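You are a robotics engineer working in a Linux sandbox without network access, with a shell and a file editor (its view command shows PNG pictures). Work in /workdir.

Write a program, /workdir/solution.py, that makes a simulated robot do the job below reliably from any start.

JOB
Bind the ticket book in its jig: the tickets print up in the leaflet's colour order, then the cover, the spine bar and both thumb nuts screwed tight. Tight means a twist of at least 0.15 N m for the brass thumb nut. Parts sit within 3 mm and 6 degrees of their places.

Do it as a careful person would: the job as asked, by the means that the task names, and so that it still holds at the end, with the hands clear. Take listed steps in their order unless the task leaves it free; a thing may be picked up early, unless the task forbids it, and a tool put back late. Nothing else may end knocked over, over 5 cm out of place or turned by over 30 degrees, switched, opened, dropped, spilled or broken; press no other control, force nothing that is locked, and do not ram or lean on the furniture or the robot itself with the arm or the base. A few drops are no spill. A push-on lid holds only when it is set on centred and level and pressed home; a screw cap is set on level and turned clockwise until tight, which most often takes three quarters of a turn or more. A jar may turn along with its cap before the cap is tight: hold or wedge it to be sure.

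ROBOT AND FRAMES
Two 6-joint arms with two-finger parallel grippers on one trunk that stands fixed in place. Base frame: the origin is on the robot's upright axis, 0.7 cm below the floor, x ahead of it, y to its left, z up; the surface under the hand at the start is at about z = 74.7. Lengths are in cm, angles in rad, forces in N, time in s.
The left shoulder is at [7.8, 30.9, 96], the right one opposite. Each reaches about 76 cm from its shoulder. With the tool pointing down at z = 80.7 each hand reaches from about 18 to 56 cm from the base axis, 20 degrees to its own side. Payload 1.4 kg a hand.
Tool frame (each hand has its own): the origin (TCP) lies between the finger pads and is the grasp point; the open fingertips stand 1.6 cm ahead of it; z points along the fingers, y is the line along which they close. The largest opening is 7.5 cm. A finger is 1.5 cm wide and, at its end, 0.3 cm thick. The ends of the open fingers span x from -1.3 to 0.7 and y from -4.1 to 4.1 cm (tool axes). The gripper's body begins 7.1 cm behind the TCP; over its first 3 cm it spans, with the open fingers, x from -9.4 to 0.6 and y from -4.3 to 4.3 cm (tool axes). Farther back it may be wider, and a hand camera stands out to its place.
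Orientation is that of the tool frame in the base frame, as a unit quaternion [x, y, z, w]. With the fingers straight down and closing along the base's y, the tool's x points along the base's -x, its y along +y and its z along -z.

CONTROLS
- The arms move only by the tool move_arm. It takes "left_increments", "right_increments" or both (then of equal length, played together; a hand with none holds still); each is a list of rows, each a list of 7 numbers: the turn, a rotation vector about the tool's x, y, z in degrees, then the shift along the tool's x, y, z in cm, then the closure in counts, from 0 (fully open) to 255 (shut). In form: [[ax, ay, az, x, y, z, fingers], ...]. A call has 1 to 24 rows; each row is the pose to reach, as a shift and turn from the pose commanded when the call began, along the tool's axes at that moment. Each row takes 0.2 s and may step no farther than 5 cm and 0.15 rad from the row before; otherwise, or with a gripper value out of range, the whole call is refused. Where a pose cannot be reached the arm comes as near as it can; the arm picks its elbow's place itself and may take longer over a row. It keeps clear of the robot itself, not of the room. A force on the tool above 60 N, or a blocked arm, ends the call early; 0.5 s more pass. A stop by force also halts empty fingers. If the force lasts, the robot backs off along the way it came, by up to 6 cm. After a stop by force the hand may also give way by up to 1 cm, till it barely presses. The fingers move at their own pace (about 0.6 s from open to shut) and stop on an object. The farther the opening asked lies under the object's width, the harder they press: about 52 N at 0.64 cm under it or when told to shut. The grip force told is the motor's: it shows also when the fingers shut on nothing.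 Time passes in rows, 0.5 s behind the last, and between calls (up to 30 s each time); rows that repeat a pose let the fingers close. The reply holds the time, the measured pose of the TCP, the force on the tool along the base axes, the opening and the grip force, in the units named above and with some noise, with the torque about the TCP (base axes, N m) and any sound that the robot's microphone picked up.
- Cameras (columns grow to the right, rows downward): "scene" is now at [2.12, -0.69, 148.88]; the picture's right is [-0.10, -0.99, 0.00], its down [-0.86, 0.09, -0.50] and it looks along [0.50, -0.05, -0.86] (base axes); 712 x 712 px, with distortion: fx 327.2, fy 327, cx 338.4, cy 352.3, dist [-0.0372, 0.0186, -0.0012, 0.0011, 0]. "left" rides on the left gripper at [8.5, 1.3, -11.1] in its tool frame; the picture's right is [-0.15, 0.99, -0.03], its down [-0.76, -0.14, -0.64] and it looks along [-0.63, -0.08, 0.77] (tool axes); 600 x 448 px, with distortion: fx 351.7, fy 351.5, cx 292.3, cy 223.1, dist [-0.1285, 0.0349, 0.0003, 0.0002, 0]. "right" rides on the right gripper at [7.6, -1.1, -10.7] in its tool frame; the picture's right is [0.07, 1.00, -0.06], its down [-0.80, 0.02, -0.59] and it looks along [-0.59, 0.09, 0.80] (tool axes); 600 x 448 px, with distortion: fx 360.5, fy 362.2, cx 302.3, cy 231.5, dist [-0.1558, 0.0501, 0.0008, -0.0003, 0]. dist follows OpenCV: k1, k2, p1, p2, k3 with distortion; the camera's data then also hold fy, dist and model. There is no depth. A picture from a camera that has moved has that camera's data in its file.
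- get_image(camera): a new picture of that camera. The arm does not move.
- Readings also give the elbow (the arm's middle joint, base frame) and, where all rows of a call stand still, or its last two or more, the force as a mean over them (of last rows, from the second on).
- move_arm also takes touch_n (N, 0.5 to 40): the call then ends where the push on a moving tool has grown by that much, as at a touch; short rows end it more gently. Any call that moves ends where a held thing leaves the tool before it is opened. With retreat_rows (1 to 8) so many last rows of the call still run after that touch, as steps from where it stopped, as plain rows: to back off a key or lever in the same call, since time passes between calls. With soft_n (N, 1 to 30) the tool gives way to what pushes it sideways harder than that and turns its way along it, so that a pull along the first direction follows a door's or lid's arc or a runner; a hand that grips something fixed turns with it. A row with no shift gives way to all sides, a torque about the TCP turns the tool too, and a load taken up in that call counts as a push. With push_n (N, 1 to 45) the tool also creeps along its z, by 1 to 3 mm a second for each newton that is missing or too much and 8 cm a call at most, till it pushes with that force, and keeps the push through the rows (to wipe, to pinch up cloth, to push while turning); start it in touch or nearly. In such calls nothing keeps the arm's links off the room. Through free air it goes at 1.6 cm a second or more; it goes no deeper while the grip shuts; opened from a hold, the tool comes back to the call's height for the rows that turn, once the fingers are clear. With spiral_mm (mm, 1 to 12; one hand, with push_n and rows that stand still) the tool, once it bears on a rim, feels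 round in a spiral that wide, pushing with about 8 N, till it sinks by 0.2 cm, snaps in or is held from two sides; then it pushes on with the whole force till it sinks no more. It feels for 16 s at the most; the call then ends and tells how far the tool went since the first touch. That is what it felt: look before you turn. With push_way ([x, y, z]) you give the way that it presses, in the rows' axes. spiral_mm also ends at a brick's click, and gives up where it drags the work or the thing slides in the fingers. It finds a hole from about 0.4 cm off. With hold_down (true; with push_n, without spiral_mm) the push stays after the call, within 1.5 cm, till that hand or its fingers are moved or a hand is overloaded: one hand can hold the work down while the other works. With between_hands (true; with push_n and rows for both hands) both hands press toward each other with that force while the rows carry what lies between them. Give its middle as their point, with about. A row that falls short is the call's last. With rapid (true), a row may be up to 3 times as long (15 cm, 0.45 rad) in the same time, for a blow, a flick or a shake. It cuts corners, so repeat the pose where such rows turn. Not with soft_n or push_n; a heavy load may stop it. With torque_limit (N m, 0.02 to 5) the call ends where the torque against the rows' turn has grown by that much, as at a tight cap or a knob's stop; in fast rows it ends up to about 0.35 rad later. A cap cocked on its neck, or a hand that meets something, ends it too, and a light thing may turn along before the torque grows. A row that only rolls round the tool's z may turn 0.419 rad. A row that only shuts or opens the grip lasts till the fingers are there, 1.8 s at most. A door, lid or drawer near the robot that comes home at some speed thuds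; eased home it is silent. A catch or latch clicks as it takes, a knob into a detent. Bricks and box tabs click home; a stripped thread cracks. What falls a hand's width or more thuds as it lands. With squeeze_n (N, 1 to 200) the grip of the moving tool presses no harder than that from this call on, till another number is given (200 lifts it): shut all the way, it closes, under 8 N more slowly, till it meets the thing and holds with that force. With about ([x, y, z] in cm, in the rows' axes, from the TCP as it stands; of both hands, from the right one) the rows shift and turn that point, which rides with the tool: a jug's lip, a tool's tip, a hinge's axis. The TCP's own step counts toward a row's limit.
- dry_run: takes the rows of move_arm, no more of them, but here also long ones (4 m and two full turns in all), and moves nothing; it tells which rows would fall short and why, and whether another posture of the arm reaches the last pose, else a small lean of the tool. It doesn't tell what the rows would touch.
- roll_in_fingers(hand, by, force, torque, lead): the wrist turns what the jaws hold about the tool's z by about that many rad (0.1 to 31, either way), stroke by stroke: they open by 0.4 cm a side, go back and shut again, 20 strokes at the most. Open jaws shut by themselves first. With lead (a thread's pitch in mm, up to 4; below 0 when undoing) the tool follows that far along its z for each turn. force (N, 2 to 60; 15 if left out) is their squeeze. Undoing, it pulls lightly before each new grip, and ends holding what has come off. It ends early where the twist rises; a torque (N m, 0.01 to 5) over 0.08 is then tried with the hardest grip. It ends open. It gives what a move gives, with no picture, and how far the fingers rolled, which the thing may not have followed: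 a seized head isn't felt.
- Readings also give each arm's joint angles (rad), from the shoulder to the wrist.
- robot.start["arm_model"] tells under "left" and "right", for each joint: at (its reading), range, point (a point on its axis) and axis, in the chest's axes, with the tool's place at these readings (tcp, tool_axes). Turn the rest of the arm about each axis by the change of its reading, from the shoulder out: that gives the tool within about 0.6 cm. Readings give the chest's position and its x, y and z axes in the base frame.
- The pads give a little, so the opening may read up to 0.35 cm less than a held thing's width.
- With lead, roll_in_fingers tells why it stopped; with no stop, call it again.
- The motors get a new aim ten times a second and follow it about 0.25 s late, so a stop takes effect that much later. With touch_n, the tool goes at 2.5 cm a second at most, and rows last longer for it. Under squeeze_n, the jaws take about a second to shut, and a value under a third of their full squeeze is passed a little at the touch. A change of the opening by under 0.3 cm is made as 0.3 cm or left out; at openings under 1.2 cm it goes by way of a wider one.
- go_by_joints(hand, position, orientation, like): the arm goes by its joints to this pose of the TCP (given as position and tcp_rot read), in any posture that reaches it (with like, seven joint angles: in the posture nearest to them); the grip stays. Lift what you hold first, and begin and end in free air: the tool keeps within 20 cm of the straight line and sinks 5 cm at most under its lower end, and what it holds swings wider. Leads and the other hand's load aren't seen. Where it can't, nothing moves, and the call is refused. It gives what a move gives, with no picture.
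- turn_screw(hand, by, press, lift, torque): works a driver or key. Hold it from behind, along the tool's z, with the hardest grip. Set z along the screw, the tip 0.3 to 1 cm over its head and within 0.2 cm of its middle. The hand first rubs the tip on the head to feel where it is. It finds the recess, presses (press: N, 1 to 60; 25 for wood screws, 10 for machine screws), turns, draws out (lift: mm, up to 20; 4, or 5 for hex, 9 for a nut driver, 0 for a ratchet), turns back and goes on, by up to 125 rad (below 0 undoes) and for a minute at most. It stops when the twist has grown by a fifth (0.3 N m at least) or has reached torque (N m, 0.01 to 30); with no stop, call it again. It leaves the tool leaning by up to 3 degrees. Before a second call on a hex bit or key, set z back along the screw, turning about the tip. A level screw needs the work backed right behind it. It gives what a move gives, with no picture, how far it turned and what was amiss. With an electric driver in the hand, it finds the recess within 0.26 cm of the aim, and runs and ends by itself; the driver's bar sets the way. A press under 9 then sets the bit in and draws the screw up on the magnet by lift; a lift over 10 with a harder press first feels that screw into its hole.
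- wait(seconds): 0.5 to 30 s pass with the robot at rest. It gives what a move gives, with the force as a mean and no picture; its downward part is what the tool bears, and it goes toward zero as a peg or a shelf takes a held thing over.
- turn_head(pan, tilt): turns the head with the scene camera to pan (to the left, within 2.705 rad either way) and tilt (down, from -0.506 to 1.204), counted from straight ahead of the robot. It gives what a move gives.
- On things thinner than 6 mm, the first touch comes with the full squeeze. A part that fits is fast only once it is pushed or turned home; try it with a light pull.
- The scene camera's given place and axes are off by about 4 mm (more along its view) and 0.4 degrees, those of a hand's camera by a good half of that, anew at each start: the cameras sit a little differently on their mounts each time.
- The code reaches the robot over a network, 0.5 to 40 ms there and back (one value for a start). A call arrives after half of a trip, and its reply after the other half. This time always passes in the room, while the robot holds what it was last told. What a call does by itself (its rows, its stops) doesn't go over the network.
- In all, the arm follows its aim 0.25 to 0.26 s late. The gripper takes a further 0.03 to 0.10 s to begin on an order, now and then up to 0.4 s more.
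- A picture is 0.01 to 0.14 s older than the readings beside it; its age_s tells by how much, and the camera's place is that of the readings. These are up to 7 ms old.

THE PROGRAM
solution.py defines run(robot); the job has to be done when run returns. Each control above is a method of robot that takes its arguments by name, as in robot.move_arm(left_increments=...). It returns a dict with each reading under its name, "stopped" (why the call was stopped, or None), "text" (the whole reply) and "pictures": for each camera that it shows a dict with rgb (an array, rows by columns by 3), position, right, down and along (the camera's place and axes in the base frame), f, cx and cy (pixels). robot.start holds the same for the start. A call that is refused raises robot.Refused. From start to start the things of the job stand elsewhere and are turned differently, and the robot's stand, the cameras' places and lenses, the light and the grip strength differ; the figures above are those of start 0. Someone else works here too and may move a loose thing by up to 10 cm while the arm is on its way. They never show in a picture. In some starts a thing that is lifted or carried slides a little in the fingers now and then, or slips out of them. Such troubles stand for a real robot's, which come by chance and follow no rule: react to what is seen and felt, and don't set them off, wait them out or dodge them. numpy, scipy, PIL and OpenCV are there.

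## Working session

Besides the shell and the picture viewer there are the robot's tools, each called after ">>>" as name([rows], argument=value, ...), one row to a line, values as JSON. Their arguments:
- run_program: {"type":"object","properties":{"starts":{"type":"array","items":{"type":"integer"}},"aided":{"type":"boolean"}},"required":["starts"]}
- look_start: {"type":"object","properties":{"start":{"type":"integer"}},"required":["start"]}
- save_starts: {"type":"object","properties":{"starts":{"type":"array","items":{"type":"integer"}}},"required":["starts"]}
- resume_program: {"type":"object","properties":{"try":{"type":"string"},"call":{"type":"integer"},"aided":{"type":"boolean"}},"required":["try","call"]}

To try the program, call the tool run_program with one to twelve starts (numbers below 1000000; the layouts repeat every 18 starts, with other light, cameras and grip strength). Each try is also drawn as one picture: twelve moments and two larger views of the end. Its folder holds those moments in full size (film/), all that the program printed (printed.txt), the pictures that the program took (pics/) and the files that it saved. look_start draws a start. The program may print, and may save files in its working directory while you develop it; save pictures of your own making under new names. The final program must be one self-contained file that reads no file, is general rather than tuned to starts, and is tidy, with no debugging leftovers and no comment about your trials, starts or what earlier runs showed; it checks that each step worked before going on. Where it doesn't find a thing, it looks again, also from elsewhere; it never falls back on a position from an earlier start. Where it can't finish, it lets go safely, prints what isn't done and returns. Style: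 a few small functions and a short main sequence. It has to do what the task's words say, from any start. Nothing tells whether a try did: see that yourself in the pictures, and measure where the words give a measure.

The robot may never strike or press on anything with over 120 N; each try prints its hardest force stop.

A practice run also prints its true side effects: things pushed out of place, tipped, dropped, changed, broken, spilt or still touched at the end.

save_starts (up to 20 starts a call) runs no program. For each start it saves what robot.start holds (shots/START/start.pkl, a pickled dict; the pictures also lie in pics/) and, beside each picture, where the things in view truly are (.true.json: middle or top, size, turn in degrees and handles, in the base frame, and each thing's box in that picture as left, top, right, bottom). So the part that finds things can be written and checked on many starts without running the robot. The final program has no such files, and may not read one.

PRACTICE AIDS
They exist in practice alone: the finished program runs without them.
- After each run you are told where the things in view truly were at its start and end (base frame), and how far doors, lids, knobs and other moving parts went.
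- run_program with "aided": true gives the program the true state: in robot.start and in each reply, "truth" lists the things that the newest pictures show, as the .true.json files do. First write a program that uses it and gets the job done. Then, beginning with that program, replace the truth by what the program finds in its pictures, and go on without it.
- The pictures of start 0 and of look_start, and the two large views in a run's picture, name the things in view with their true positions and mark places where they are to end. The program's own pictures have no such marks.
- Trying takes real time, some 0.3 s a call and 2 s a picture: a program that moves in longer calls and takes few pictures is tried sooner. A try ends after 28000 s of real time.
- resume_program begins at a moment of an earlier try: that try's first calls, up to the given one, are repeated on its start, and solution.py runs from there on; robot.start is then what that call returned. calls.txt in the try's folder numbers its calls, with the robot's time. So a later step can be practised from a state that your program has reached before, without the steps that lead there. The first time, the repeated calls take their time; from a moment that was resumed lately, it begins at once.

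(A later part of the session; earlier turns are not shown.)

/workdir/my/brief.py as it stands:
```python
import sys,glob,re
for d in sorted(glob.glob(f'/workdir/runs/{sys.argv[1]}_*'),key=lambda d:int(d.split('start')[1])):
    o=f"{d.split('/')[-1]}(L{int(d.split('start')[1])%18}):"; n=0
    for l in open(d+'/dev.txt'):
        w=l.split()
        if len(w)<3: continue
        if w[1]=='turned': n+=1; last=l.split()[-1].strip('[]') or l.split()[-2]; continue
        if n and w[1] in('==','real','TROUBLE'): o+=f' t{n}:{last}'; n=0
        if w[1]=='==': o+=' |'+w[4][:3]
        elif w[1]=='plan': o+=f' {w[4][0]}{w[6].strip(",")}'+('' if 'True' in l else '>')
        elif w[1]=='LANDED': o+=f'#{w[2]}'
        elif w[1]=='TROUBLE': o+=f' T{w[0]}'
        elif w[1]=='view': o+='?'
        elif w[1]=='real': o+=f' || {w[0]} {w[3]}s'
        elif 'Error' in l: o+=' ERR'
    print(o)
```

```bash
cd /workdir; cat src/90_job*; cat my/exp.sh my/final.sh my/devlib.py my/devtail.py
```

```text
# ---------------------------------------------------------------- handling a part

def pinches(arm, part):
    """Whether the jaws stand as far apart as they do on this part."""
    return -0.55 < arm.opening - part.width * arm.board.cell < 0.2


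def refit(view, part, guess, level_known=False):
    """The pose of a part that should be close to a guess, and how well the picture bears it out."""
    if part.kind == "nut":
        pose, score = fit_nut([view], guess, (0.5, 0.5, 0, 0, 0), (9, 9, 1, 1, 1))
        return score, frame(guess[:3, :3], pose[:3, 3])
    freedom = [0.3, 1, 0.5, 0.2, 0.1, 0.1] if part.is_card and not level_known else FLAT
    fits = [fit_part(view, part, guess, freedom, (40, 28, 18, 11, 6, 3, 2)[skip:]) for skip in (4, 2, 0)]
    return max(((support(agreement), pose) for pose, agreement in fits), key=first)


class Hold:
    """A part in a hand; `held` is its pose in the tool's frame."""

    def __init__(self, arm, part, held):
        self.arm, self.part, self.held = arm, part, held

    def pose(self):
        return self.arm.tool() @ self.held

    def tool_for(self, pose, rise=0.0):
        return shifted(pose, z=rise) @ inverse(self.held)

    def depth(self):
        """How far below the posts' tips the holes are, for the one that is highest."""
        return POSTS[0, 2] - apply(self.pose(), self.part.holes - [0, 0, self.part.thick])[:, 2].max()

    def check(self, level=None):
        """Looks whether the part has slid in the fingers; `level` is the height of its underside, where known."""
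        if not pinches(self.arm, self.part):
            raise Trouble(f"the {self.part.name} isn't between the fingers")
        view, guess = self.arm.look(), self.pose()
        if level is not None:
            guess = shifted(guess, z=level - apply(guess, self.part.mouth)[2])
        score, pose = refit(view, self.part, guess, level is not None)
        slid = abs(apply(pose, self.part.holes) - apply(guess, self.part.holes)).max() > 0.14
        if level is not None or score < 0.7 or slid: dev("    held", dev_pose(pose), round(score, 2), "moved", deg(twist_between(self.pose(), pose)), self.arm.opening)  # DEV
        dev_mark(self.part, pose)  # DEV
        if score > 0.5 and (slid or level is not None):
            self.held = inverse(self.arm.tool()) @ pose
        return self.pose()


def pick(bench, part, move):
    """Takes a part, looking again on the way down whether it still lies there."""
    grasp, arm, pose = move.grasp, move.grasp.arm, move.start
    bench.take(arm)
    arm.grip(opening_for(part, grasp))
    arm.travel(shifted(grasp_pose(part, pose, grasp), z=2.6))
    for rise, slack in ((1.3, ROUGH), (0, CLOSE), (0, CLOSE)):
        seen = measure(arm.look(), part, pose)
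        if seen is not None:
            part.pose, seen = seen, min(part.twins(seen), key=lambda twin: abs(twin - pose)[:3, :3].max())
        if seen is None or abs(twist_between(pose, seen) / ROUGH).max() > 5:
            raise Trouble(f"the {part.name} doesn't lie as it did")
        if abs(twist_between(pose, seen) / ROUGH).max() > 0.5: dev("  SHIFTED", deg(twist_between(pose, seen)))  # DEV
        pose = seen
        arm.settle(shifted(grasp_pose(part, pose, grasp), z=rise), slack)
    if part.is_card and grip_depth(part, pose, grasp) < 0.3:
        arm.play([arm.joints_for(shifted(arm.tool(), z=-depth)) for depth in (1.6, 0.8)])
    arm.grip(0)
    dev("  gripped", arm.opening, deg(twist_between(grasp_pose(part, pose, grasp), arm.tool())))  # DEV
    bench.hold = Hold(arm, part, inverse(arm.tool()) @ grasp_pose(part, pose, grasp) @ gripped(part, pose, grasp))
    bench.hold.check(apply(pose, part.mouth)[2])
    arm.lift()
    return bench.hold


def let_go(bench):
    """Opens the fingers and lifts the hand clear."""
    hold, bench.hold = bench.hold, None
    hold.part.pose = hold.pose()
    hold.arm.grip(hold.part.width * hold.arm.board.cell + 1.6)
    hold.arm.lift()


def set_down(bench, spot):
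    """Lays the held part down on a spot."""
    hold = bench.hold
    hold.arm.travel(hold.tool_for(lay_down(bench, hold.part, hold.arm, hold.held, spot)[1], 2.2))
    hold.check()
    _, pose = lay_down(bench, hold.part, hold.arm, hold.held, spot)
    hold.arm.settle(hold.tool_for(pose), ROUGH * [1, 1, 0.4, 1, 1, 1], tries=4, free=False)
    dev("  set down", dev_pose(hold.pose()), "for", dev_pose(pose))  # DEV
    let_go(bench)


def put_away(bench):
    """Frees the hand: what it still holds is laid down on a clear spot."""
    hold = bench.hold
    hold.arm.lift()
    try:
        if pinches(hold.arm, hold.part):
            spots = [(cost + lay_down(bench, hold.part, hold.arm, hold.held, spot)[0], spot)
                     for cost, spot in stopovers(bench, hold.part)]
            set_down(bench, min(spots, key=first)[1])
    except Trouble as trouble:
        print(f"While laying the {hold.part.name} down: {trouble}.")
    if bench.hold:
        let_go(bench)


# ---------------------------------------------------------------- onto the posts

def aim(hold, goal):
    """Lines the holes up over the posts with the wrist, so that the shoulder alone will bring them down on them."""
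    arm, mouth = hold.arm, frame(origin=hold.part.mouth)
    joints = [1, 3, 4] if hold.part.kind == "nut" else [1, 3, 4, 5]
    weight = np.array([1, 1, 1, 0, 0, abs(hold.part.holes[0, 1])])
    for slack in np.linspace(0.03, 0.06, 14):
        error, step = twist_between(hold.check() @ mouth, goal @ mouth), np.zeros(6)
        slopes = arm.slopes(apply(hold.held, hold.part.mouth)) * weight[:, None]
        step[joints] = np.linalg.lstsq(slopes[:, joints], error * weight, rcond=None)[0]
        misses = np.linalg.norm((slopes * step)[[0, 1, 5]], axis=0) * [0, 0, 0, 1, 1, 1]
        if not 0.07 < -error[2] < 0.5 or misses.max() > 0.6 or abs(error[3:5]).max() > 0.04:
            arm.settle(hold.tool_for(goal, 0.28), HOVER, tries=4)
        elif misses.max() > slack:
            arm.kick(0.85 * step * (misses > 0.8 * slack))
        else:
            break
    dev("    aim", round((slack - 0.03) / 0.03 * 13), deg(-error), misses[3:])  # DEV
    if misses.max() > 0.25:
        raise Trouble(f"the {hold.part.name} can't be lined up with the posts")


def goes_on(hold):
    """Lowers the part by the shoulder; tells whether the posts have entered its holes."""
    arm, enough = hold.arm, 0.17 if hold.part.kind == "nut" else 0.3
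    for count in range(4):
        arm.kick(np.eye(6)[1] * (min(hold.depth(), 0.2) - 0.6) / arm.slopes()[2, 1], free=False)
        hold.check()
        dev("    depth", round(hold.depth(), 2), dev_pose(hold.pose()), arm.reply[arm.hand + "_contact_force"])  # DEV
        if hold.depth() > enough:
            if abs(apply(hold.pose(), hold.part.mouth) - hold.part.posts.mean(0))[:2].max() > 0.7:
                raise Trouble(f"the {hold.part.name} has come down beside the posts")
            return True
        if count and hold.depth() < enough / 2:
            break
    return False


def land(bench):
    """Sets the held part on the posts; where it comes to rest on their tips, tries again a little to the side."""
    hold = bench.hold
    for attempt, offset in enumerate(np.r_[np.zeros((2, 3)), 0.08 * circle(6), 0.16 * circle(10)]):
        cost, goal = finish(bench, hold.part, hold.arm, hold.held)
        if cost == np.inf:
            raise Trouble(f"the {hold.part.name} has turned too far in the fingers")
        if abs(twist_between(hold.pose(), goal) / ROUGH).max() > 4:
            hold.arm.travel(hold.tool_for(goal, 1.6))
        aim(hold, shifted(goal, *offset))
        if goes_on(hold):
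            dev("  LANDED", attempt, offset)  # DEV
            return goal
        if not hold.part.is_card:
            hold.check(POSTS[0, 2])
    raise Trouble(f"the {hold.part.name} doesn't go onto the posts")


def slide_down(hold, goal):
    """Lowers a part along the posts as far as the fingertips stay above the jig and the stack."""
    tips = fingertips(hold.arm, hold.tool_for(goal), hold.arm.opening)[:, 2].min()
    way = min(tips - max(hold.part.level, JIG_WALL) - 0.1, POSTS[0, 2] - hold.part.level - 0.1)
    if way > hold.depth():
        hold.arm.follow([hold.tool_for(goal, -depth) for depth in np.arange(way, hold.depth(), -0.3)[::-1]])
    dev("  lowered", round(way, 2), dev_pose(hold.pose()), hold.arm.reply[hold.arm.hand + "_contact_force"])  # DEV


def on_posts(part):
    """Whether the part, as it was last seen, has a post in each hole."""
    holes = apply(part.pose, part.holes - [0, 0, part.thick])
    return all(min(np.linalg.norm((holes - post)[:, :2], axis=1)) < 0.45 for post in part.posts) and (
        holes[:, 2].max() < POSTS[0, 2])


def seated(view, part):
    """Whether a picture shows the part in its place."""
    score, pose = refit(view, part, part.home)
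    dev("  seated?", dev_pose(pose), round(score, 2), "home", dev_pose(part.home)); dev_mark(part, pose)  # DEV
    if part.kind == "nut":
        return score > 0.45 and abs(pose - part.home).max() < 0.45
    return score > 0.5 and looks_right(view, part, pose) and np.all(abs(twist_between(part.home, pose)) < SEATED)


def press_down(bench, part):
    """Pushes a part that has stuck on the posts down with the shut fingertips, between the posts."""
    spot = [*POSTS.mean(0)[:2], part.home[2, 3]]
    options = [(bench.strain(arm, pose) + abs(lean) / 20, arm, pose) for arm in bench.arms for lean in LEANS
               for pose in [hand_pose(spot, bearing(arm, spot), lean) @ frame(origin=(0, 0, -1.7))]]
    _, arm, pose = min(options, key=first)
    bench.take(arm)
    arm.grip(0)
    arm.travel(shifted(pose, z=POSTS[0, 2] + 1 - spot[2]))
    arm.look()
    arm.follow([shifted(pose, z=rise) for rise in np.linspace(POSTS[0, 2] + 1 - spot[2], 0, 10)])
    arm.lift()


# ---------------------------------------------------------------- the thumb nuts

def turn_nut(hold, yaws, push=0.0, **options):
    """Turns the held nut about its post through these yaws; gives the twist that stopped it or that is left."""
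    top = [*hold.part.posts[0, :2], hold.pose()[2, 3] - push]
    through = hold.arm.follow([hold.tool_for(frame(turn("z", yaw), top)) for yaw in yaws], **options)
    dev("  turned", dev_pose(hold.pose()), hold.arm.opening, hold.arm.reply[hold.arm.hand + "_contact_force"], hold.arm.reply[hold.arm.hand + "_torque"])  # DEV
    return hold.arm.reply[hold.arm.hand + "_torque"][2] if through else TIGHT


def screw(bench, nut, twist=0.0):
    """Turns a nut on its post, stroke by stroke, till a short test turn shows that it is tight."""
    grasp, yaws = turning_plan(bench, nut)
    arm, top = grasp.arm, nut.home[:3, 3] + [0, 0, 0.2]
    tools = [grasp_pose(nut, frame(turn("z", yaw), top), grasp) for yaw in yaws]
    bench.take(arm)
    arm.grip(3.6)
    arm.travel(shifted(tools[0], z=2))
    for _ in range(int(MOST_TURNS * 360 / (yaws[0] - yaws[-1]))):
        arm.look()
        arm.settle(tools[0], CLOSE * [1, 1, 1.3, 1, 1, 3])
        arm.grip(0, HARD_SQUEEZE)
        if not pinches(arm, nut):
            arm.grip(3.6)
            raise Trouble("the nut isn't on its post")
        hold = Hold(arm, nut, inverse(arm.tool()) @ frame(turn("z", yaw_of(arm.tool()) - grasp.way), top))
        tight = twist > 0.7 * TIGHT and turn_nut(hold, yaws[1:2]) > 1.1 * TIGHT
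        if not tight:
            twist = turn_nut(hold, yaws[1:], torque_limit=TIGHT - twist * (twist > 0.7 * TIGHT) / 2)
        arm.play([arm.q])
        arm.grip(3.6, HARD_SQUEEZE)
        if tight:
            return arm.lift()
        arm.follow([shifted(tool, z=0.7) for tool in tools[-2::-1]])
    raise Trouble("the nut turns without coming tight")


# ---------------------------------------------------------------- the job

def advance(bench, part):
    """Brings a part one move nearer to its place; tells whether it is there now."""
    if part.pose is not None and on_posts(part) and seated(scout(bench, part.home[:3, 3]), part):
        return True
    view = find(bench, part)
    if on_posts(part):
        press_down(bench, part)
        return False
    move = plan(bench, part, view)
    hold = pick(bench, part, move)
    if not move.final:
        set_down(bench, move.goal)
        return False
    goal = land(bench)
    if part.kind == "nut":
        turn_nut(hold, yaw_of(goal) - np.linspace(5, FIRST_TURN, 4), push=0.3)
    else:
        slide_down(hold, goal)
    let_go(bench)
    return seated(hold.arm.look(), part)


def fit_on(bench, part):
    """Puts one part on the book, starting again from wherever it lies if a step fails."""
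    for _ in range(MOST_MOVES):
        try:
            if advance(bench, part):
                return screw(bench, part) if part.kind == "nut" else None
        except Trouble as trouble:
            print(f"Trying again: {trouble}.")
            dev("TROUBLE", trouble)  # DEV
            if bench.hold:
                put_away(bench)
    raise Trouble(f"the {part.name} can't be fitted")


def parts_in_order(colours):
    parts, level = [], BACK_TOP
    for name in colours + ["cover", "bar"]:
        parts.append(Part(name, POSTS, level))
        level += parts[-1].thick
    return parts + [Part("nut", post[None], level) for post in POSTS]


def run(robot):
    bench, to_do = Bench(robot), parts_in_order(list(TICKETS))
    try:
        bench.get_ready()
        to_do = parts_in_order(bench.order)
        first_nut = to_do[-2]
        while to_do:
            dev_step(bench, to_do[0])  # DEV
            fit_on(bench, to_do[0])
            to_do.pop(0)
        screw(bench, first_nut, twist=TIGHT)
    except (Trouble, robot.Refused) as trouble:
        print(f"Stopped: {trouble}. Not done: {', '.join(part.name for part in to_do) or 'the last check'}.")
    bench.take(None)
#!/bin/bash
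# usage: exp.sh ["resume='018_start0',first=9,count=1"] [extra.py]
cd /workdir; { cat src/*.py my/devlib.py my/devtail.py; echo "DEV.update($1)"; [ -n "$2" ] && cat $2; } > solution.py; python3 -m py_compile solution.py
#!/bin/bash
cd /workdir; cat src/*.py | grep -v '# DEV$' > solution.py; python3 -m py_compile solution.py; wc -l solution.py; awk 'length>120' solution.py

import pickle, time
np.set_printoptions(precision=2, suppress=True, linewidth=200)
DEV = dict(views=[], kicks=[], robot=None, calls=0, t0=time.time(), out=open("dev.txt", "w"), truth=None)
def dev(*a):
    print(f"[{DEV['calls']}]", *a, file=DEV["out"], flush=True)
def dev_kick(arm, step, push, moved):
    DEV["kicks"].append((arm.hand, step, push, moved, arm.q))
def dev_view(arm, view, expected):
    tw = twist_between(expected, view.pose)
    if not view.placed: dev("  view NOT placed", getattr(view, "debug", {}).get("frac"))
    view.call = DEV["calls"]; view.surprise = tw
    DEV["views"].append(dict(call=DEV["calls"], hand=arm.hand, pic=DEV["pic"], pose=view.pose, placed=view.placed, mount=arm.mount, opening=arm.opening,
                             board=arm.board.values, tool=arm.tool(), q=arm.q, offsets=arm.offsets, truth=DEV["truth"], colour=view.board_colour, marks=[]))
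def dev_mark(part, pose):
    if DEV["views"]: DEV["views"][-1]["marks"].append((part.name, pose))
def deg(tw): return np.r_[tw[:3], np.degrees(tw[3:])]
class Spy:
    def __init__(s, robot):
        s.r = robot; s.start = robot.start; s.Refused = robot.Refused; DEV["truth"] = robot.start.get("truth")
    def __getattr__(s, name):
        def call(**k):
            r = getattr(s.r, name)(**k); DEV["calls"] += 1
            if r.get("truth"): DEV["truth"] = r["truth"]
            if name == "get_image": DEV["pic"] = {a: b for a, b in r["pictures"][k["camera"]].items() if a != "rgb"}
            for key in r:
                if "sound" in key or "heard" in key: dev("  SOUND", r[key])
            return r
        return call
def truth_of(board, name):
    out = []
    for x in DEV["truth"] or []:
        n = x["name"].split()
        if (n[0] if "gift" in n else n[-1]) == name:
            P = frame(turn("z", x["yaw"] + 90), x["centre"]); out.append((DEV["true_board"].from_base(P), x))
    return out
def dev_start(robot):
    b = [x for x in robot.start.get("truth") or [] if "project" in x["name"]]
    if b:
        b = b[0]; sc = b["size"][0] / 80
        DEV["true_board"] = Board(*b["centre"][:2], b["foot_top_z"][0] + sc, b["yaw"] + 90, sc); dev("true board", DEV["true_board"].values, sc)
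    return Spy(robot)
def dev_end():
    dev("real time", round(time.time() - DEV["t0"]), "cpu", round(time.process_time()))
    pickle.dump(dict(views=DEV["views"], kicks=DEV["kicks"]), open("log.pkl", "wb"))
def dev_pose(p): return f"({p[0,3]:.2f} {p[1,3]:.2f} {p[2,3]:.2f} yaw {yaw_of(p):.1f} tilt {tilt_of(p):.1f})"

def dev_step(bench, part):
    DEV.setdefault("steps", []).append(DEV["calls"])
    dev("== STEP", len(DEV["steps"]) - 1 + DEV.get("first", 0), part.name, "t", bench.arms[0].reply.get("time"), bench.arms[1].reply.get("time"), "real", round(time.time() - DEV["t0"]))
    pickle.dump(dict(order=bench.order, leaflet=bench.leaflet, board=bench.board.values,
                     arms=[(a.board.values, a.mount, a.offsets, a.kicks) for a in bench.arms]), open("cal.pkl", "wb"))
    if len(DEV["steps"]) > DEV.get("count", 99): raise SystemError("dev stop")


real_run, real_parts = run, parts_in_order
def dev_ready(bench):
    c = pickle.load(open(f"/workdir/runs/{DEV['resume']}/cal.pkl", "rb"))
    bench.order, bench.leaflet, bench.board = c["order"], c["leaflet"], Board(*c["board"])
    for a, (b, a.mount, a.offsets, a.kicks) in zip(bench.arms, c["arms"]):
        a.board = Board(*b); a.closure = int(255 * (1 - a.opening / 7.5)); a.rest()
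    bench.look()
def run(robot):
    global parts_in_order
    spy = dev_start(robot)
    if DEV.get("resume"):
        spy.start = dict(spy.wait(seconds=0.5)); spy.start["pictures"] = spy.get_image(camera="scene")["pictures"]
        Bench.get_ready = dev_ready
    parts_in_order = lambda c: real_parts(c)[DEV.get("first", 0):]
    try: real_run(spy)
    except Exception:
        import traceback; dev(traceback.format_exc())
    finally: dev_end()
```

```bash
cd /workdir; ls runs | tail -15; python3 my/brief.py 023; cat my/see.py
```

```text
018_start0
019_start0
020_start0
021_start0
022_start0
023_start1
023_start11
023_start2
023_start3
023_start4
023_start5
023_start6
023_start7
023_start8
023_start9
023_start1(L1): |red r5#0 |ora r5#0 |yel l-12#0 |gre r5#0 |blu l-12#0 |pur l5> l-12#0 |pin l-12#0 |cov r5#0 |bar r5#0 |nut r5 T[992] l-19#0 r5> r-31> r31> r25> r15> l25> r5#0 r-5 t2:0.06 T[1296] || [1300] 6007s
023_start2(L2): |red r-25#2 |ora l-5#0 |yel l5#0 |gre r-25#1 |blu r-25#0 |pur l5#0 |pin l5#0 |cov l5#0 |bar r-31??#0 |nut r-19? T[650] l-31> l-19#0 l-12> l-19#0 l-12> l-19#0 l-12> l-19#0 l-12> t4:0.07 || [964] 2917s
023_start3(L3): |red r-19> l25#1 |ora r-31> l25 T[150] l25 T[187] l25 T[224] l25 T[261] l25 T[298] l25 T[335] l25 T[372] l25 T[409] l25 T[446] || [450] 646s
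023_start4(L4): |red l5> r5#0 |ora l-31#0 |yel l5> r5#0 |gre r5#0 |blu r-12#0 |pur r5#0 |pin r5#0 |cov r5#0 |bar r-5#0 |nut r5#0 t18:0.4 |nut r5#0 t19:0.38 || [815] 3503s
023_start5(L5): |red l-19#0 |ora l-19#0 |yel r5#0 |gre r-19??#0 |blu r5#0 |pur r5#0 |pin r5#0 |cov r5#0 |bar r5#0 |nut r5#0 t16:0.48 |nut l-19#0 t1:0.11 T[667] T[707] T[737] T[780] T[831] T[876] T[929] T[978] T[1018] || [1019] 2804s
023_start6(L6): |red l5#1 |ora l5#2 |yel r25#0 |gre r25#0 |blu l5#0 |pur r25 T[651] r25#0 |pin l5#0 |cov r-19> l5#4 |bar l-25#1 |nut r-31?#0????????????? t16:0.03 T[1188] T[1201]?? t4:0.45 |nut r-5> l-19#0? t22:0.42 || [1521] 5402s
023_start7(L7): |red l-5#0 |ora T[109] r5> l5#0 |yel l5#0 |gre r15> l5#0 |blu r5> l5#0 |pur l5#0 |pin l5#0 |cov l5#0 |bar l15? T[453] l31> T[462] l15? T[470] l15? T[476] l15#0 |nut l5#0 t14:0.42 |nut l-25#0 t15:0.39 || [866] 3071s
023_start8(L8): |red l-12#0 |ora l-12#0 |yel l-12#1 |gre r15#0 |blu r15#0 |pur l5> l-12#0 |pin r15#0 |cov r15#0 |bar T[353] T[355] T[357] T[359] T[361] T[363] T[365] T[371]? T[384]? T[393] || [394] 815s
023_start9(L9): |red r-5#0 |ora l15#0 |yel r-5#0 |gre l25#0 |blu l-19#0 |pur r-5#0 |pin r-5#0 |cov l5> l-5#1 |bar l-5#1 |nut r5#0 t17:0.66 |nut r15> T[642] l5#0 t16:0.38 || [846] 3523s
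023_start11(L11): |red r5#0 |ora r5#0 |yel r5#0 |gre l15> r5#0 |blu l5> r15#0 |pur l15> T[273] l15> T[292] l15> r5#0 |pin r-12#0 |cov l-38>?? r5?#0 |bar r5#0 |nut r-12 T[912] T[928] T[932] T[936] T[940] T[944] T[948] T[952] T[956] T[960] || [961] 3058s
from dev import *
run=[os.path.basename(r) for r in sorted(glob.glob(f'/workdir/runs/{sys.argv[1]}*'))][-1]; calls=list(map(int,sys.argv[2:]))
out=[]
for v in load(run,calls):
    im=np.ascontiguousarray(v.rgb[...,::-1]).copy()
    for n,P in v.r['marks']:
        p=mkpart(n); pts=np.r_[circle(24)*.87,circle(12)*.87-[0,0,1]] if n=='nut' else p.rim
        for x,y in v.project(apply(P,pts)): cv2.circle(im,(int(round(x)),int(round(y))),1,(255,255,0),-1)
    for x,y in v.project(POSTS): cv2.drawMarker(im,(int(round(x)),int(round(y))),(255,0,255),cv2.MARKER_CROSS,7)
    cv2.putText(im,str(v.r['call']),(5,20),0,.7,(0,255,0),2); out.append(im)
c=2 if len(out)<=4 else 3
while len(out)%c: out.append(out[0]*0)
cv2.imwrite('/workdir/my/m.png',np.vstack([np.hstack(out[i:i+c]) for i in range(0,len(out),c)]))
```

```bash
cd /workdir; grep -n "STEP" runs/023_start1/dev.txt; awk '/STEP 9/,0' runs/023_start1/dev.txt | cut -c1-170 | head -170
```

```text
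3:[35] == STEP 0 red t 23.6 42.9 real 57
14:[68] == STEP 1 orange t 23.6 87.8 real 125
25:[96] == STEP 2 yellow t 23.6 125.7 real 184
35:[147] == STEP 3 green t 177.7 129.5 real 273
45:[179] == STEP 4 blue t 181.7 219.4 real 341
55:[218] == STEP 5 purple t 265.2 223.2 real 415
71:[269] == STEP 6 pink t 341.2 223.2 real 527
81:[305] == STEP 7 cover t 388.9 223.2 real 609
91:[341] == STEP 8 bar t 392.9 431.4 real 684
102:[374] == STEP 9 nut t 392.9 474.0 real 754
[374] == STEP 9 nut t 392.9 474.0 real 754
[379]   sighted nut 0.65 (15.25 -1.75 0.70 yaw -0.0 tilt 0.0)
[381]   nut flat [15.23 -1.7   1.1 ] 0.82 free (15.29 -1.72 1.13 yaw 104.6 tilt 7.5) 0.82
[381] plan nut 3.2 right (90, 5, 0, 0, 0) from (15.23 -1.70 1.00 yaw 60.0 tilt 0.0) to True
[384]   nut measured [15.25 -1.71  1.  ] 0.88
[386]   nut measured [15.27 -1.72  1.  ] 0.89
[391]   nut measured [15.26 -1.71  1.  ] 0.91
[392]   gripped 1.57 [-0.12  0.03 -0.05  0.06 -0.25  0.26]
[393]     held (15.25 -1.75 1.00 yaw 60.0 tilt 0.0) 0.89 moved [ 0.01 -0.06 -0.    0.    0.    0.  ] 1.57
[406]     aim 4 [ 0.04  0.03  0.21  0.16 -0.34  0.19] [0.03 0.   0.  ]
[408]     depth 0.17 (6.85 -3.63 5.00 yaw -39.8 tilt 0.1) [-4.2, -2.0, 1.7]
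[410]     depth 0.17 (6.85 -3.63 5.00 yaw -39.8 tilt 0.1) [-1.6, -0.9, 1.3]
[412]     depth 0.16 (6.85 -3.63 5.01 yaw -39.8 tilt 0.1) [-6.5, -2.4, 0.3]
[414]     depth 0.17 (6.85 -3.63 5.00 yaw -39.8 tilt 0.1) [-5.0, -2.5, 1.2]
[415]     held (6.82 -3.68 5.17 yaw -39.8 tilt 0.1) 0.87 moved [-0.03 -0.05  0.17  0.    0.    0.  ] 1.57
[443]     aim 13 [ 0.    0.    0.35  0.03 -0.04  0.19] [0.12 0.   0.  ]
[445]     depth 0.03 (6.82 -3.67 5.14 yaw -39.8 tilt 0.4) [-1.8, -0.2, 2.2]
[447]     depth 0.03 (6.82 -3.68 5.14 yaw -39.8 tilt 0.4) [3.6, 1.4, 2.7]
[448]     held (6.82 -3.67 5.17 yaw -39.8 tilt 0.4) 0.87 moved [0.   0.   0.03 0.   0.   0.  ] 1.57
[479]     aim 13 [-0.09 -0.01  0.24 -0.21  0.21  0.19] [0.15 0.05 0.  ]
[481]     depth 0.02 (6.82 -3.67 5.15 yaw -39.8 tilt 0.8) [-4.8, -2.0, 2.5]
[483]     depth 0.02 (6.82 -3.67 5.15 yaw -39.8 tilt 0.8) [-1.9, -1.6, 1.7]
[484]     held (6.82 -3.69 5.17 yaw -39.8 tilt 0.8) 0.86 moved [-0.   -0.02  0.02  0.    0.    0.  ] 1.57
[514]     aim 13 [-0.04 -0.08  0.24 -0.5   0.66  0.19] [0.15 0.04 0.  ]
[516]     depth 0.01 (6.84 -3.66 5.16 yaw -39.8 tilt 1.3) [-7.7, -4.2, 1.1]
[518]     depth 0.01 (6.85 -3.65 5.16 yaw -39.8 tilt 1.6) [-3.0, -2.7, 1.7]
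[519]     held (6.85 -3.65 5.17 yaw -39.8 tilt 1.6) 0.86 moved [-0.    0.01  0.01  0.    0.    0.  ] 1.57
[549]     aim 13 [ 0.02 -0.06  0.34 -0.37  0.63  0.18] [0.14 0.06 0.  ]
[551]     depth 0.02 (6.82 -3.67 5.15 yaw -39.8 tilt 1.2) [-4.8, -2.5, 0.4]
[553]     depth 0.03 (6.82 -3.67 5.14 yaw -39.8 tilt 1.2) [-0.4, 0.2, 1.8]
[554]     held (6.82 -3.67 5.17 yaw -39.8 tilt 1.2) 0.87 moved [-0.    0.01  0.02  0.    0.    0.  ] 1.57
[588]     aim 13 [ 0.02 -0.04  0.18 -0.14  0.32  0.17] [0.07 0.05 0.  ]
[590]     depth 0.0 (6.81 -3.68 5.17 yaw -39.8 tilt 0.6) [-7.5, -4.4, 1.5]
[592]     depth 0.01 (6.81 -3.68 5.16 yaw -39.8 tilt 0.6) [-1.3, -0.9, 2.4]
[593]     held (6.81 -3.67 5.17 yaw -39.8 tilt 0.6) 0.88 moved [0.   0.01 0.   0.   0.   0.  ] 1.57
[611]     aim 7 [ 0.01  0.05  0.23 -0.27  0.42  0.17] [0.04 0.03 0.  ]
[613]     depth 0.01 (6.84 -3.65 5.16 yaw -39.8 tilt 0.8) [1.6, 0.8, 3.2]
[615]     depth 0.01 (6.83 -3.66 5.16 yaw -39.8 tilt 0.8) [-1.9, -0.3, 2.6]
[616]     held (6.83 -3.67 5.17 yaw -39.8 tilt 0.8) 0.87 moved [-0.   -0.02  0.01  0.    0.    0.  ] 1.57
[644]     aim 13 [-0.06  0.02  0.31 -0.57  0.56  0.12] [0.14 0.05 0.  ]
[646]     depth 0.02 (6.83 -3.69 5.15 yaw -39.9 tilt 1.2) [-0.8, -1.0, 2.0]
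[648]     depth 0.02 (6.82 -3.70 5.15 yaw -39.9 tilt 1.2) [-0.5, -1.3, 1.6]
[649]     held (6.82 -3.69 5.17 yaw -39.9 tilt 1.2) 0.87 moved [-0.    0.    0.02  0.    0.    0.  ] 1.57
[678]     aim 13 [-0.19 -0.04  0.13 -0.99  0.54  0.1 ] [0.2  0.08 0.  ]
[680]     depth -0.0 (6.86 -3.64 5.17 yaw -39.9 tilt 1.3) [-0.9, 0.0, 2.2]
[682]     depth -0.0 (6.86 -3.65 5.17 yaw -39.9 tilt 1.3) [-5.7, -3.7, 1.4]
[683]     held (6.86 -3.64 5.17 yaw -39.9 tilt 1.3) 0.89 moved [ 0.  0. -0.  0.  0.  0.] 1.57
[714]     aim 13 [-0.12 -0.08  0.1  -0.73  0.78  0.88] [0.16 0.02 0.  ]
[716]     depth 0.0 (6.90 -3.61 5.17 yaw -39.1 tilt 1.2) [-4.4, -3.3, 2.3]
[718]     depth 0.0 (6.89 -3.61 5.17 yaw -39.1 tilt 1.2) [0.1, -1.2, 1.5]
[719]     held (6.88 -3.62 5.17 yaw -39.1 tilt 1.3) 0.87 moved [-0.02 -0.01  0.    0.    0.    0.  ] 1.57
[753]     aim 13 [-0.   -0.05  0.34 -0.54  0.99  0.1 ] [0.14 0.04 0.  ]
[755]     depth 0.02 (6.84 -3.62 5.15 yaw -39.9 tilt 2.0) [4.2, 2.5, 3.3]
[757]     depth 0.02 (6.85 -3.62 5.15 yaw -39.9 tilt 2.0) [-7.9, -5.0, 0.8]
[758]     held (6.84 -3.61 5.17 yaw -39.9 tilt 2.1) 0.86 moved [-0.    0.01  0.01  0.    0.    0.  ] 1.57
[792]     aim 13 [-0.01 -0.16  0.44 -0.31  0.68 -0.67] [0.24 0.13 0.  ]
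[794]     depth 0.04 (6.80 -3.68 5.13 yaw -40.7 tilt 1.2) [0.0, -0.8, 2.0]
[796]     depth 0.04 (6.80 -3.68 5.13 yaw -40.7 tilt 1.4) [-6.8, -2.9, 1.1]
[797]     held (6.84 -3.65 5.17 yaw -40.7 tilt 1.4) 0.87 moved [0.04 0.03 0.05 0.   0.   0.  ] 1.57
[828]     aim 13 [ 0.07 -0.11  0.12 -0.12  0.6  -0.69] [0.05 0.13 0.  ]
[830]     depth -0.0 (6.83 -3.64 5.17 yaw -40.7 tilt 0.7) [-2.2, -1.8, 2.2]
[832]     depth -0.0 (6.83 -3.64 5.17 yaw -40.7 tilt 0.7) [-5.2, -4.0, 1.8]
[833]     held (6.81 -3.65 5.17 yaw -40.7 tilt 0.8) 0.88 moved [-0.02 -0.01 -0.    0.    0.    0.  ] 1.57
[862]     aim 13 [ 0.13  0.    0.32 -0.15  0.71 -0.73] [0.02 0.08 0.  ]
[864]     depth 0.03 (6.82 -3.66 5.14 yaw -40.7 tilt 1.1) [-1.8, -2.1, 2.3]
[866]     depth 0.02 (6.82 -3.66 5.15 yaw -40.7 tilt 1.2) [-5.3, -3.6, 1.4]
[867]     held (6.82 -3.67 5.17 yaw -40.7 tilt 1.2) 0.88 moved [-0.   -0.01  0.02  0.    0.    0.  ] 1.57
[875]     aim 2 [ 0.08  0.05  0.21  0.02  0.43 -0.72] [0.01 0.01 0.  ]
[877]     depth 0.0 (6.81 -3.70 5.17 yaw -40.7 tilt 0.7) [-7.3, -4.1, 1.7]
[879]     depth 0.01 (6.81 -3.70 5.16 yaw -40.7 tilt 0.8) [-4.6, -2.3, 2.3]
[880]     held (6.81 -3.69 5.17 yaw -40.7 tilt 0.9) 0.87 moved [-0.    0.    0.01  0.    0.    0.  ] 1.57
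[910]     aim 13 [ 0.03  0.07  0.41 -0.43  0.71 -0.73] [0.08 0.04 0.  ]
[912]     depth 0.02 (6.86 -3.69 5.15 yaw -40.7 tilt 1.1) [-6.7, -3.1, 1.3]
[914]     depth 0.02 (6.87 -3.68 5.15 yaw -40.7 tilt 1.5) [-5.1, -3.9, 1.9]
[915]     held (6.89 -3.68 5.17 yaw -40.7 tilt 1.5) 0.88 moved [0.02 0.01 0.02 0.   0.   0.  ] 1.57
[949]     aim 13 [-0.06  0.06  0.45 -0.64  0.84 -0.  ] [0.16 0.08 0.  ]
[951]     depth 0.03 (6.91 -3.68 5.14 yaw -40.0 tilt 1.5) [-9.8, -6.2, -0.3]
[953]     depth 0.03 (6.91 -3.68 5.14 yaw -40.0 tilt 1.6) [-3.6, -2.6, 1.8]
[954]     held (6.91 -3.67 5.17 yaw -40.0 tilt 1.6) 0.88 moved [-0.    0.01  0.03  0.    0.    0.  ] 1.57
[987]     aim 13 [-0.09  0.07  0.49 -0.54  1.81 -1.17] [0.19 0.11 0.  ]
[989]     depth 0.04 (6.93 -3.63 5.13 yaw -41.1 tilt 2.9) [-2.3, -1.9, 1.5]
[991]     depth 0.04 (6.95 -3.63 5.13 yaw -41.1 tilt 3.2) [-6.9, -4.3, 0.7]
[992]     held (6.94 -3.63 5.17 yaw -41.1 tilt 3.2) 0.87 moved [-0.01 -0.01  0.03  0.    0.    0.  ] 1.57
[992] TROUBLE the nut doesn't go onto the posts
[999]   set down (-4.91 -0.03 3.86 yaw -39.8 tilt 0.7) for (-5.00 0.00 1.46 yaw -40.0 tilt 0.0)
[1003]   resync [ -4.12  40.61 -67.99  54.21  10.     7.26]
[1005]   sighted nut 0.75 (15.50 9.00 0.70 yaw -0.0 tilt 0.0)
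[1011]   nut flat [15.7   9.11  1.  ] 0.86 free (15.76 9.12 1.04 yaw -90.2 tilt 6.5) 0.86
[1011] plan nut 4.8 left (90, -19, 0, 0, 0) from (15.70 9.11 1.00 yaw -140.0 tilt 0.0) to True
[1014]   nut measured [15.7   9.11  1.  ] 0.89
[1019]   nut measured [15.7   9.12  1.  ] 0.92
[1025]   nut measured [15.7   9.13  1.  ] 0.92
[1029]   gripped 1.57 [-0.1  -0.08 -0.08  0.47  0.02  0.06]
[1030]     held (15.70 8.93 1.00 yaw -139.9 tilt 0.1) 0.91 moved [-0.02 -0.25 -0.    0.    0.    0.  ] 1.57
[1033]     held (5.56 -3.42 5.34 yaw -121.8 tilt 2.1) 0.87 moved [-0.26  0.2   0.    0.    0.    0.  ] 1.57
[1042]     aim 4 [ 0.05 -0.02  0.26 -0.65  0.15 -0.2 ] [0.03 0.01 0.  ]
[1044]     depth 0.67 (6.74 -3.43 4.50 yaw -120.2 tilt 0.9) [-3.7, 3.2, -0.6]
[1044]   LANDED 0 [0. 0. 0.]
[1045]   turned (6.94 -3.55 4.30 yaw -139.4 tilt 0.2) 1.57 [2.3, -2.3, 0.4] [0.03, 0.03, 0.08]
[1048]   seated? (6.18 -3.54 4.55 yaw -0.0 tilt 0.0) 0.28 home (6.90 -3.60 4.55 yaw -0.0 tilt 0.0)
[1051]   seated? (7.83 -3.64 4.55 yaw -0.0 tilt 0.0) 0.32 home (6.90 -3.60 4.55 yaw -0.0 tilt 0.0)
[1053]   sighted nut 0.56 (-5.75 1.50 0.70 yaw -0.0 tilt 0.0)
[1057]   nut flat [-4.89  0.31  3.7 ] 0.58 free (-4.98 0.05 4.32 yaw -92.2 tilt 10.1) 0.74
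[1057] plan nut 9.0 right (90, 5, 0, 0, 0) from (-4.98 0.05 4.32 yaw -92.2 tilt 10.1) to (-5.00 0.00 1.00 yaw -0.0 tilt 0.0)
[1060]   nut measured [-5.11  0.09  4.32] 0.72
[1063]   nut measured [-5.09  0.08  4.32] 0.72
[1067]   nut measured [-5.09  0.05  4.32] 0.72
[1068]   gripped 1.61 [ 0.09  0.12 -0.02  0.35 -0.45  0.06]
[1069]     held (-5.10 0.15 4.32 yaw -92.2 tilt 10.1) 0.84 moved [ 0.02  0.15 -0.01  0.    0.    0.  ] 1.61
[1076]   set down (-5.04 -0.21 4.08 yaw -40.5 tilt 0.3) for (-5.00 0.00 1.08 yaw -40.0 tilt 0.0)
[1081]   sighted nut 0.68 (-4.75 0.50 0.70 yaw -0.0 tilt 0.0)
[1083]   nut flat [-5.06 -0.06  3.7 ] 0.6 free (-5.50 -0.30 3.78 yaw -82.8 tilt 77.8) 0.72
[1083] plan nut 11.9 right (90, -31, 0, 0, 0) from (-5.50 -0.30 3.78 yaw -82.8 tilt 77.8) to (-7.00 0.00 1.00 yaw -0.0 tilt 0.0)
[1086]   nut measured [-5.5  -0.42  3.78] 0.85
[1088]   nut measured [-5.56 -0.43  3.78] 0.76
[1094]   nut measured [-5.56 -0.44  3.78] 0.74
[1095]   gripped 1.57 [ 0.02 -0.04  0.02 -0.4   0.47 -0.08]
[1096]     held (-5.55 -0.47 3.78 yaw -82.8 tilt 77.8) 0.78 moved [-0.   -0.04  0.    0.    0.    0.  ] 1.57
[1103]   set down (-7.15 -0.47 1.56 yaw 21.5 tilt 9.9) for (-7.00 0.00 1.25 yaw 20.0 tilt 12.0)
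[1108]   sighted nut 0.59 (-5.25 -5.25 0.70 yaw -0.0 tilt 0.0)
[1112]   nut flat [-5.9  -4.66  3.7 ] 0.49 free (-5.34 -4.90 3.70 yaw -74.4 tilt 83.1) 0.64
[1112] plan nut 19.3 right (90, 31, 0, 0, 0) from (-5.34 -4.90 3.70 yaw 105.6 tilt 83.1) to (-5.00 0.00 1.00 yaw -0.0 tilt 0.0)
[1114]   resync [  24.56   97.89  -80.19   51.17  -31.22 -116.38]
[1116]   nut measured [-5.23 -4.79  3.7 ] 0.58
[1118]   nut measured [-5.34 -4.91  3.7 ] 0.71
[1126]   UNSETTLED [-0.03 -0.14 -0.09 -0.23 -0.01  0.15]
[1127]   nut measured [-5.36 -4.94  3.7 ] 0.7
[1131]   gripped 1.74 [ 0.08 -0.01 -0.02 -0.73 -0.55  0.8 ]
[1132]     held (-5.38 -4.99 3.70 yaw 106.2 tilt 83.2) 0.79 moved [-0.05 -0.02  0.01  0.    0.    0.  ] 1.74
[1134]   resync [  1.44 -21.87   3.83  98.33  -6.17   7.6 ]
[1136]     held (-4.24 0.59 4.51 yaw -39.4 tilt 18.9) 0.5 moved [-0.72 -0.93  0.    0.    0.    0.  ] 1.59
[1140]   set down (-3.25 1.95 3.90 yaw -40.2 tilt 18.4) for (-5.00 0.00 1.52 yaw -40.0 tilt 25.0)
[1145]   sighted nut 0.58 (-2.00 3.50 0.70 yaw -0.0 tilt 0.0)
[1147]   nut flat [-2.8  2.4  3.7] 0.57 free (-2.99 2.64 3.58 yaw 17.7 tilt 74.3) 0.68
[1147] plan nut 32.9 right (90, 25, 0, 0, 0) from (-2.99 2.64 3.58 yaw -162.3 tilt 74.3) to (-5.00 0.00 1.00 yaw -0.0 tilt 0.0)
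[1150]   nut measured [-2.93  2.69  3.58] 0.72
[1152]   nut measured [-2.99  2.69  3.58] 0.74
[1155]   nut measured [-2.93  2.71  3.58] 0.7
[1156]   gripped 1.66 [-0.03 -0.02  0.09  0.62 -0.14 -0.04]
[1157]     held (-2.94 2.67 3.58 yaw -162.5 tilt 74.3) 0.87 moved [-0.04 -0.04 -0.    0.    0.    0.  ] 1.66
[1160]     held (-5.68 -0.42 4.31 yaw -39.5 tilt 37.7) 0.66 moved [-0.55 -0.72  0.    0.    0.    0.  ] 1.59
[1164]   set down (-3.37 2.21 4.08 yaw -39.7 tilt 30.8) for (-5.00 0.00 1.42 yaw -40.0 tilt 38.0)
[1169]   sighted nut 0.62 (-2.25 3.75 0.70 yaw -0.0 tilt 0.0)
[1171]   nut flat [-3.07  2.71  3.7 ] 0.57 free (-2.73 2.39 3.98 yaw 69.2 tilt 53.3) 0.7
[1171] plan nut 7.3 right (90, 15, 0, 0, 0) from (-2.73 2.39 3.98 yaw -110.8 tilt 53.3) to (-5.00 0.00 1.00 yaw -0.0 tilt 0.0)
[1174]   nut measured [-2.62  2.25  3.98] 0.76
[1176]   nut measured [-2.53  2.36  3.98] 0.7
[1180]   nut measured [-2.61  2.25  3.98] 0.72
[1181]   gripped 1.69 [-0.05  0.03 -0.05  0.46  0.32 -0.34]
[1182]     held (-2.59 2.28 3.98 yaw -110.8 tilt 53.3) 0.8 moved [-0.    0.03 -0.    0.    0.    0.  ] 1.69
[1185]     held (-4.60 0.69 4.25 yaw -40.1 tilt 0.9) 0.47 moved [0.23 0.55 0.   0.   0.   0.  ] 1.68
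[1189]   set down (-3.26 1.77 3.85 yaw -40.4 tilt 6.4) for (-5.00 0.00 1.45 yaw -40.0 tilt 0.0)
[1194]   sighted nut 0.5 (-2.50 2.00 0.70 yaw -0.0 tilt 0.0)
[1196]   nut flat [-2.98  1.36  2.81] 0.43 free (-2.68 1.64 3.06 yaw 139.3 tilt 66.8) 0.68
[1196] plan nut 9.8 left (90, 25, 0, 0, 0) from (-2.68 1.64 3.06 yaw -40.7 tilt 66.8) to (-7.00 0.00 1.00 yaw -0.0 tilt 0.0)
[1200]   nut measured [-2.64  1.73  3.06] 0.76
[1202]   nut measured [-2.64  1.69  3.06] 0.75
[1210]   UNSETTLED [ 0.17  0.07 -0.15 -0.27  0.15  0.18]
[1211]   nut measured [-2.64  1.69  3.06] 0.79
[1219]   UNSETTLED [ 0.12  0.07 -0.17  0.56 -0.14 -0.21]
[1220]   gripped 1.59 [-0.18 -0.02  0.18 -0.49  0.42  0.22]
[1221]     held (-2.63 1.78 3.06 yaw -40.8 tilt 66.8) 0.71 moved [ 0.04  0.12 -0.01  0.    0.    0.  ] 1.59
[1224]     held (-7.17 0.57 4.43 yaw -139.4 tilt 1.2) 0.6 moved [-0.36  0.42  0.    0.    0.    0.  ] 1.59
[1228]   set down (-5.88 -0.92 3.30 yaw -139.8 tilt 3.6) for (-7.00 0.00 1.65 yaw -140.0 tilt 0.0)
[1233]   sighted nut 0.57 (-5.50 -1.00 0.70 yaw -0.0 tilt 0.0)
[1235]   nut flat [-5.54 -1.4   2.76] 0.73 free (-5.92 -1.13 2.54 yaw -127.7 tilt 60.0) 0.72
[1235] plan nut 4.7 right (90, 5, 0, 0, 0) from (-5.54 -1.40 2.76 yaw -60.0 tilt 0.0) to True
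[1238]   nut measured [-5.5  -1.43  2.76] 0.85
[1240]   nut measured [-5.52 -1.43  2.76] 0.88
[1243]   nut measured [-5.49 -1.44  2.76] 0.9
```

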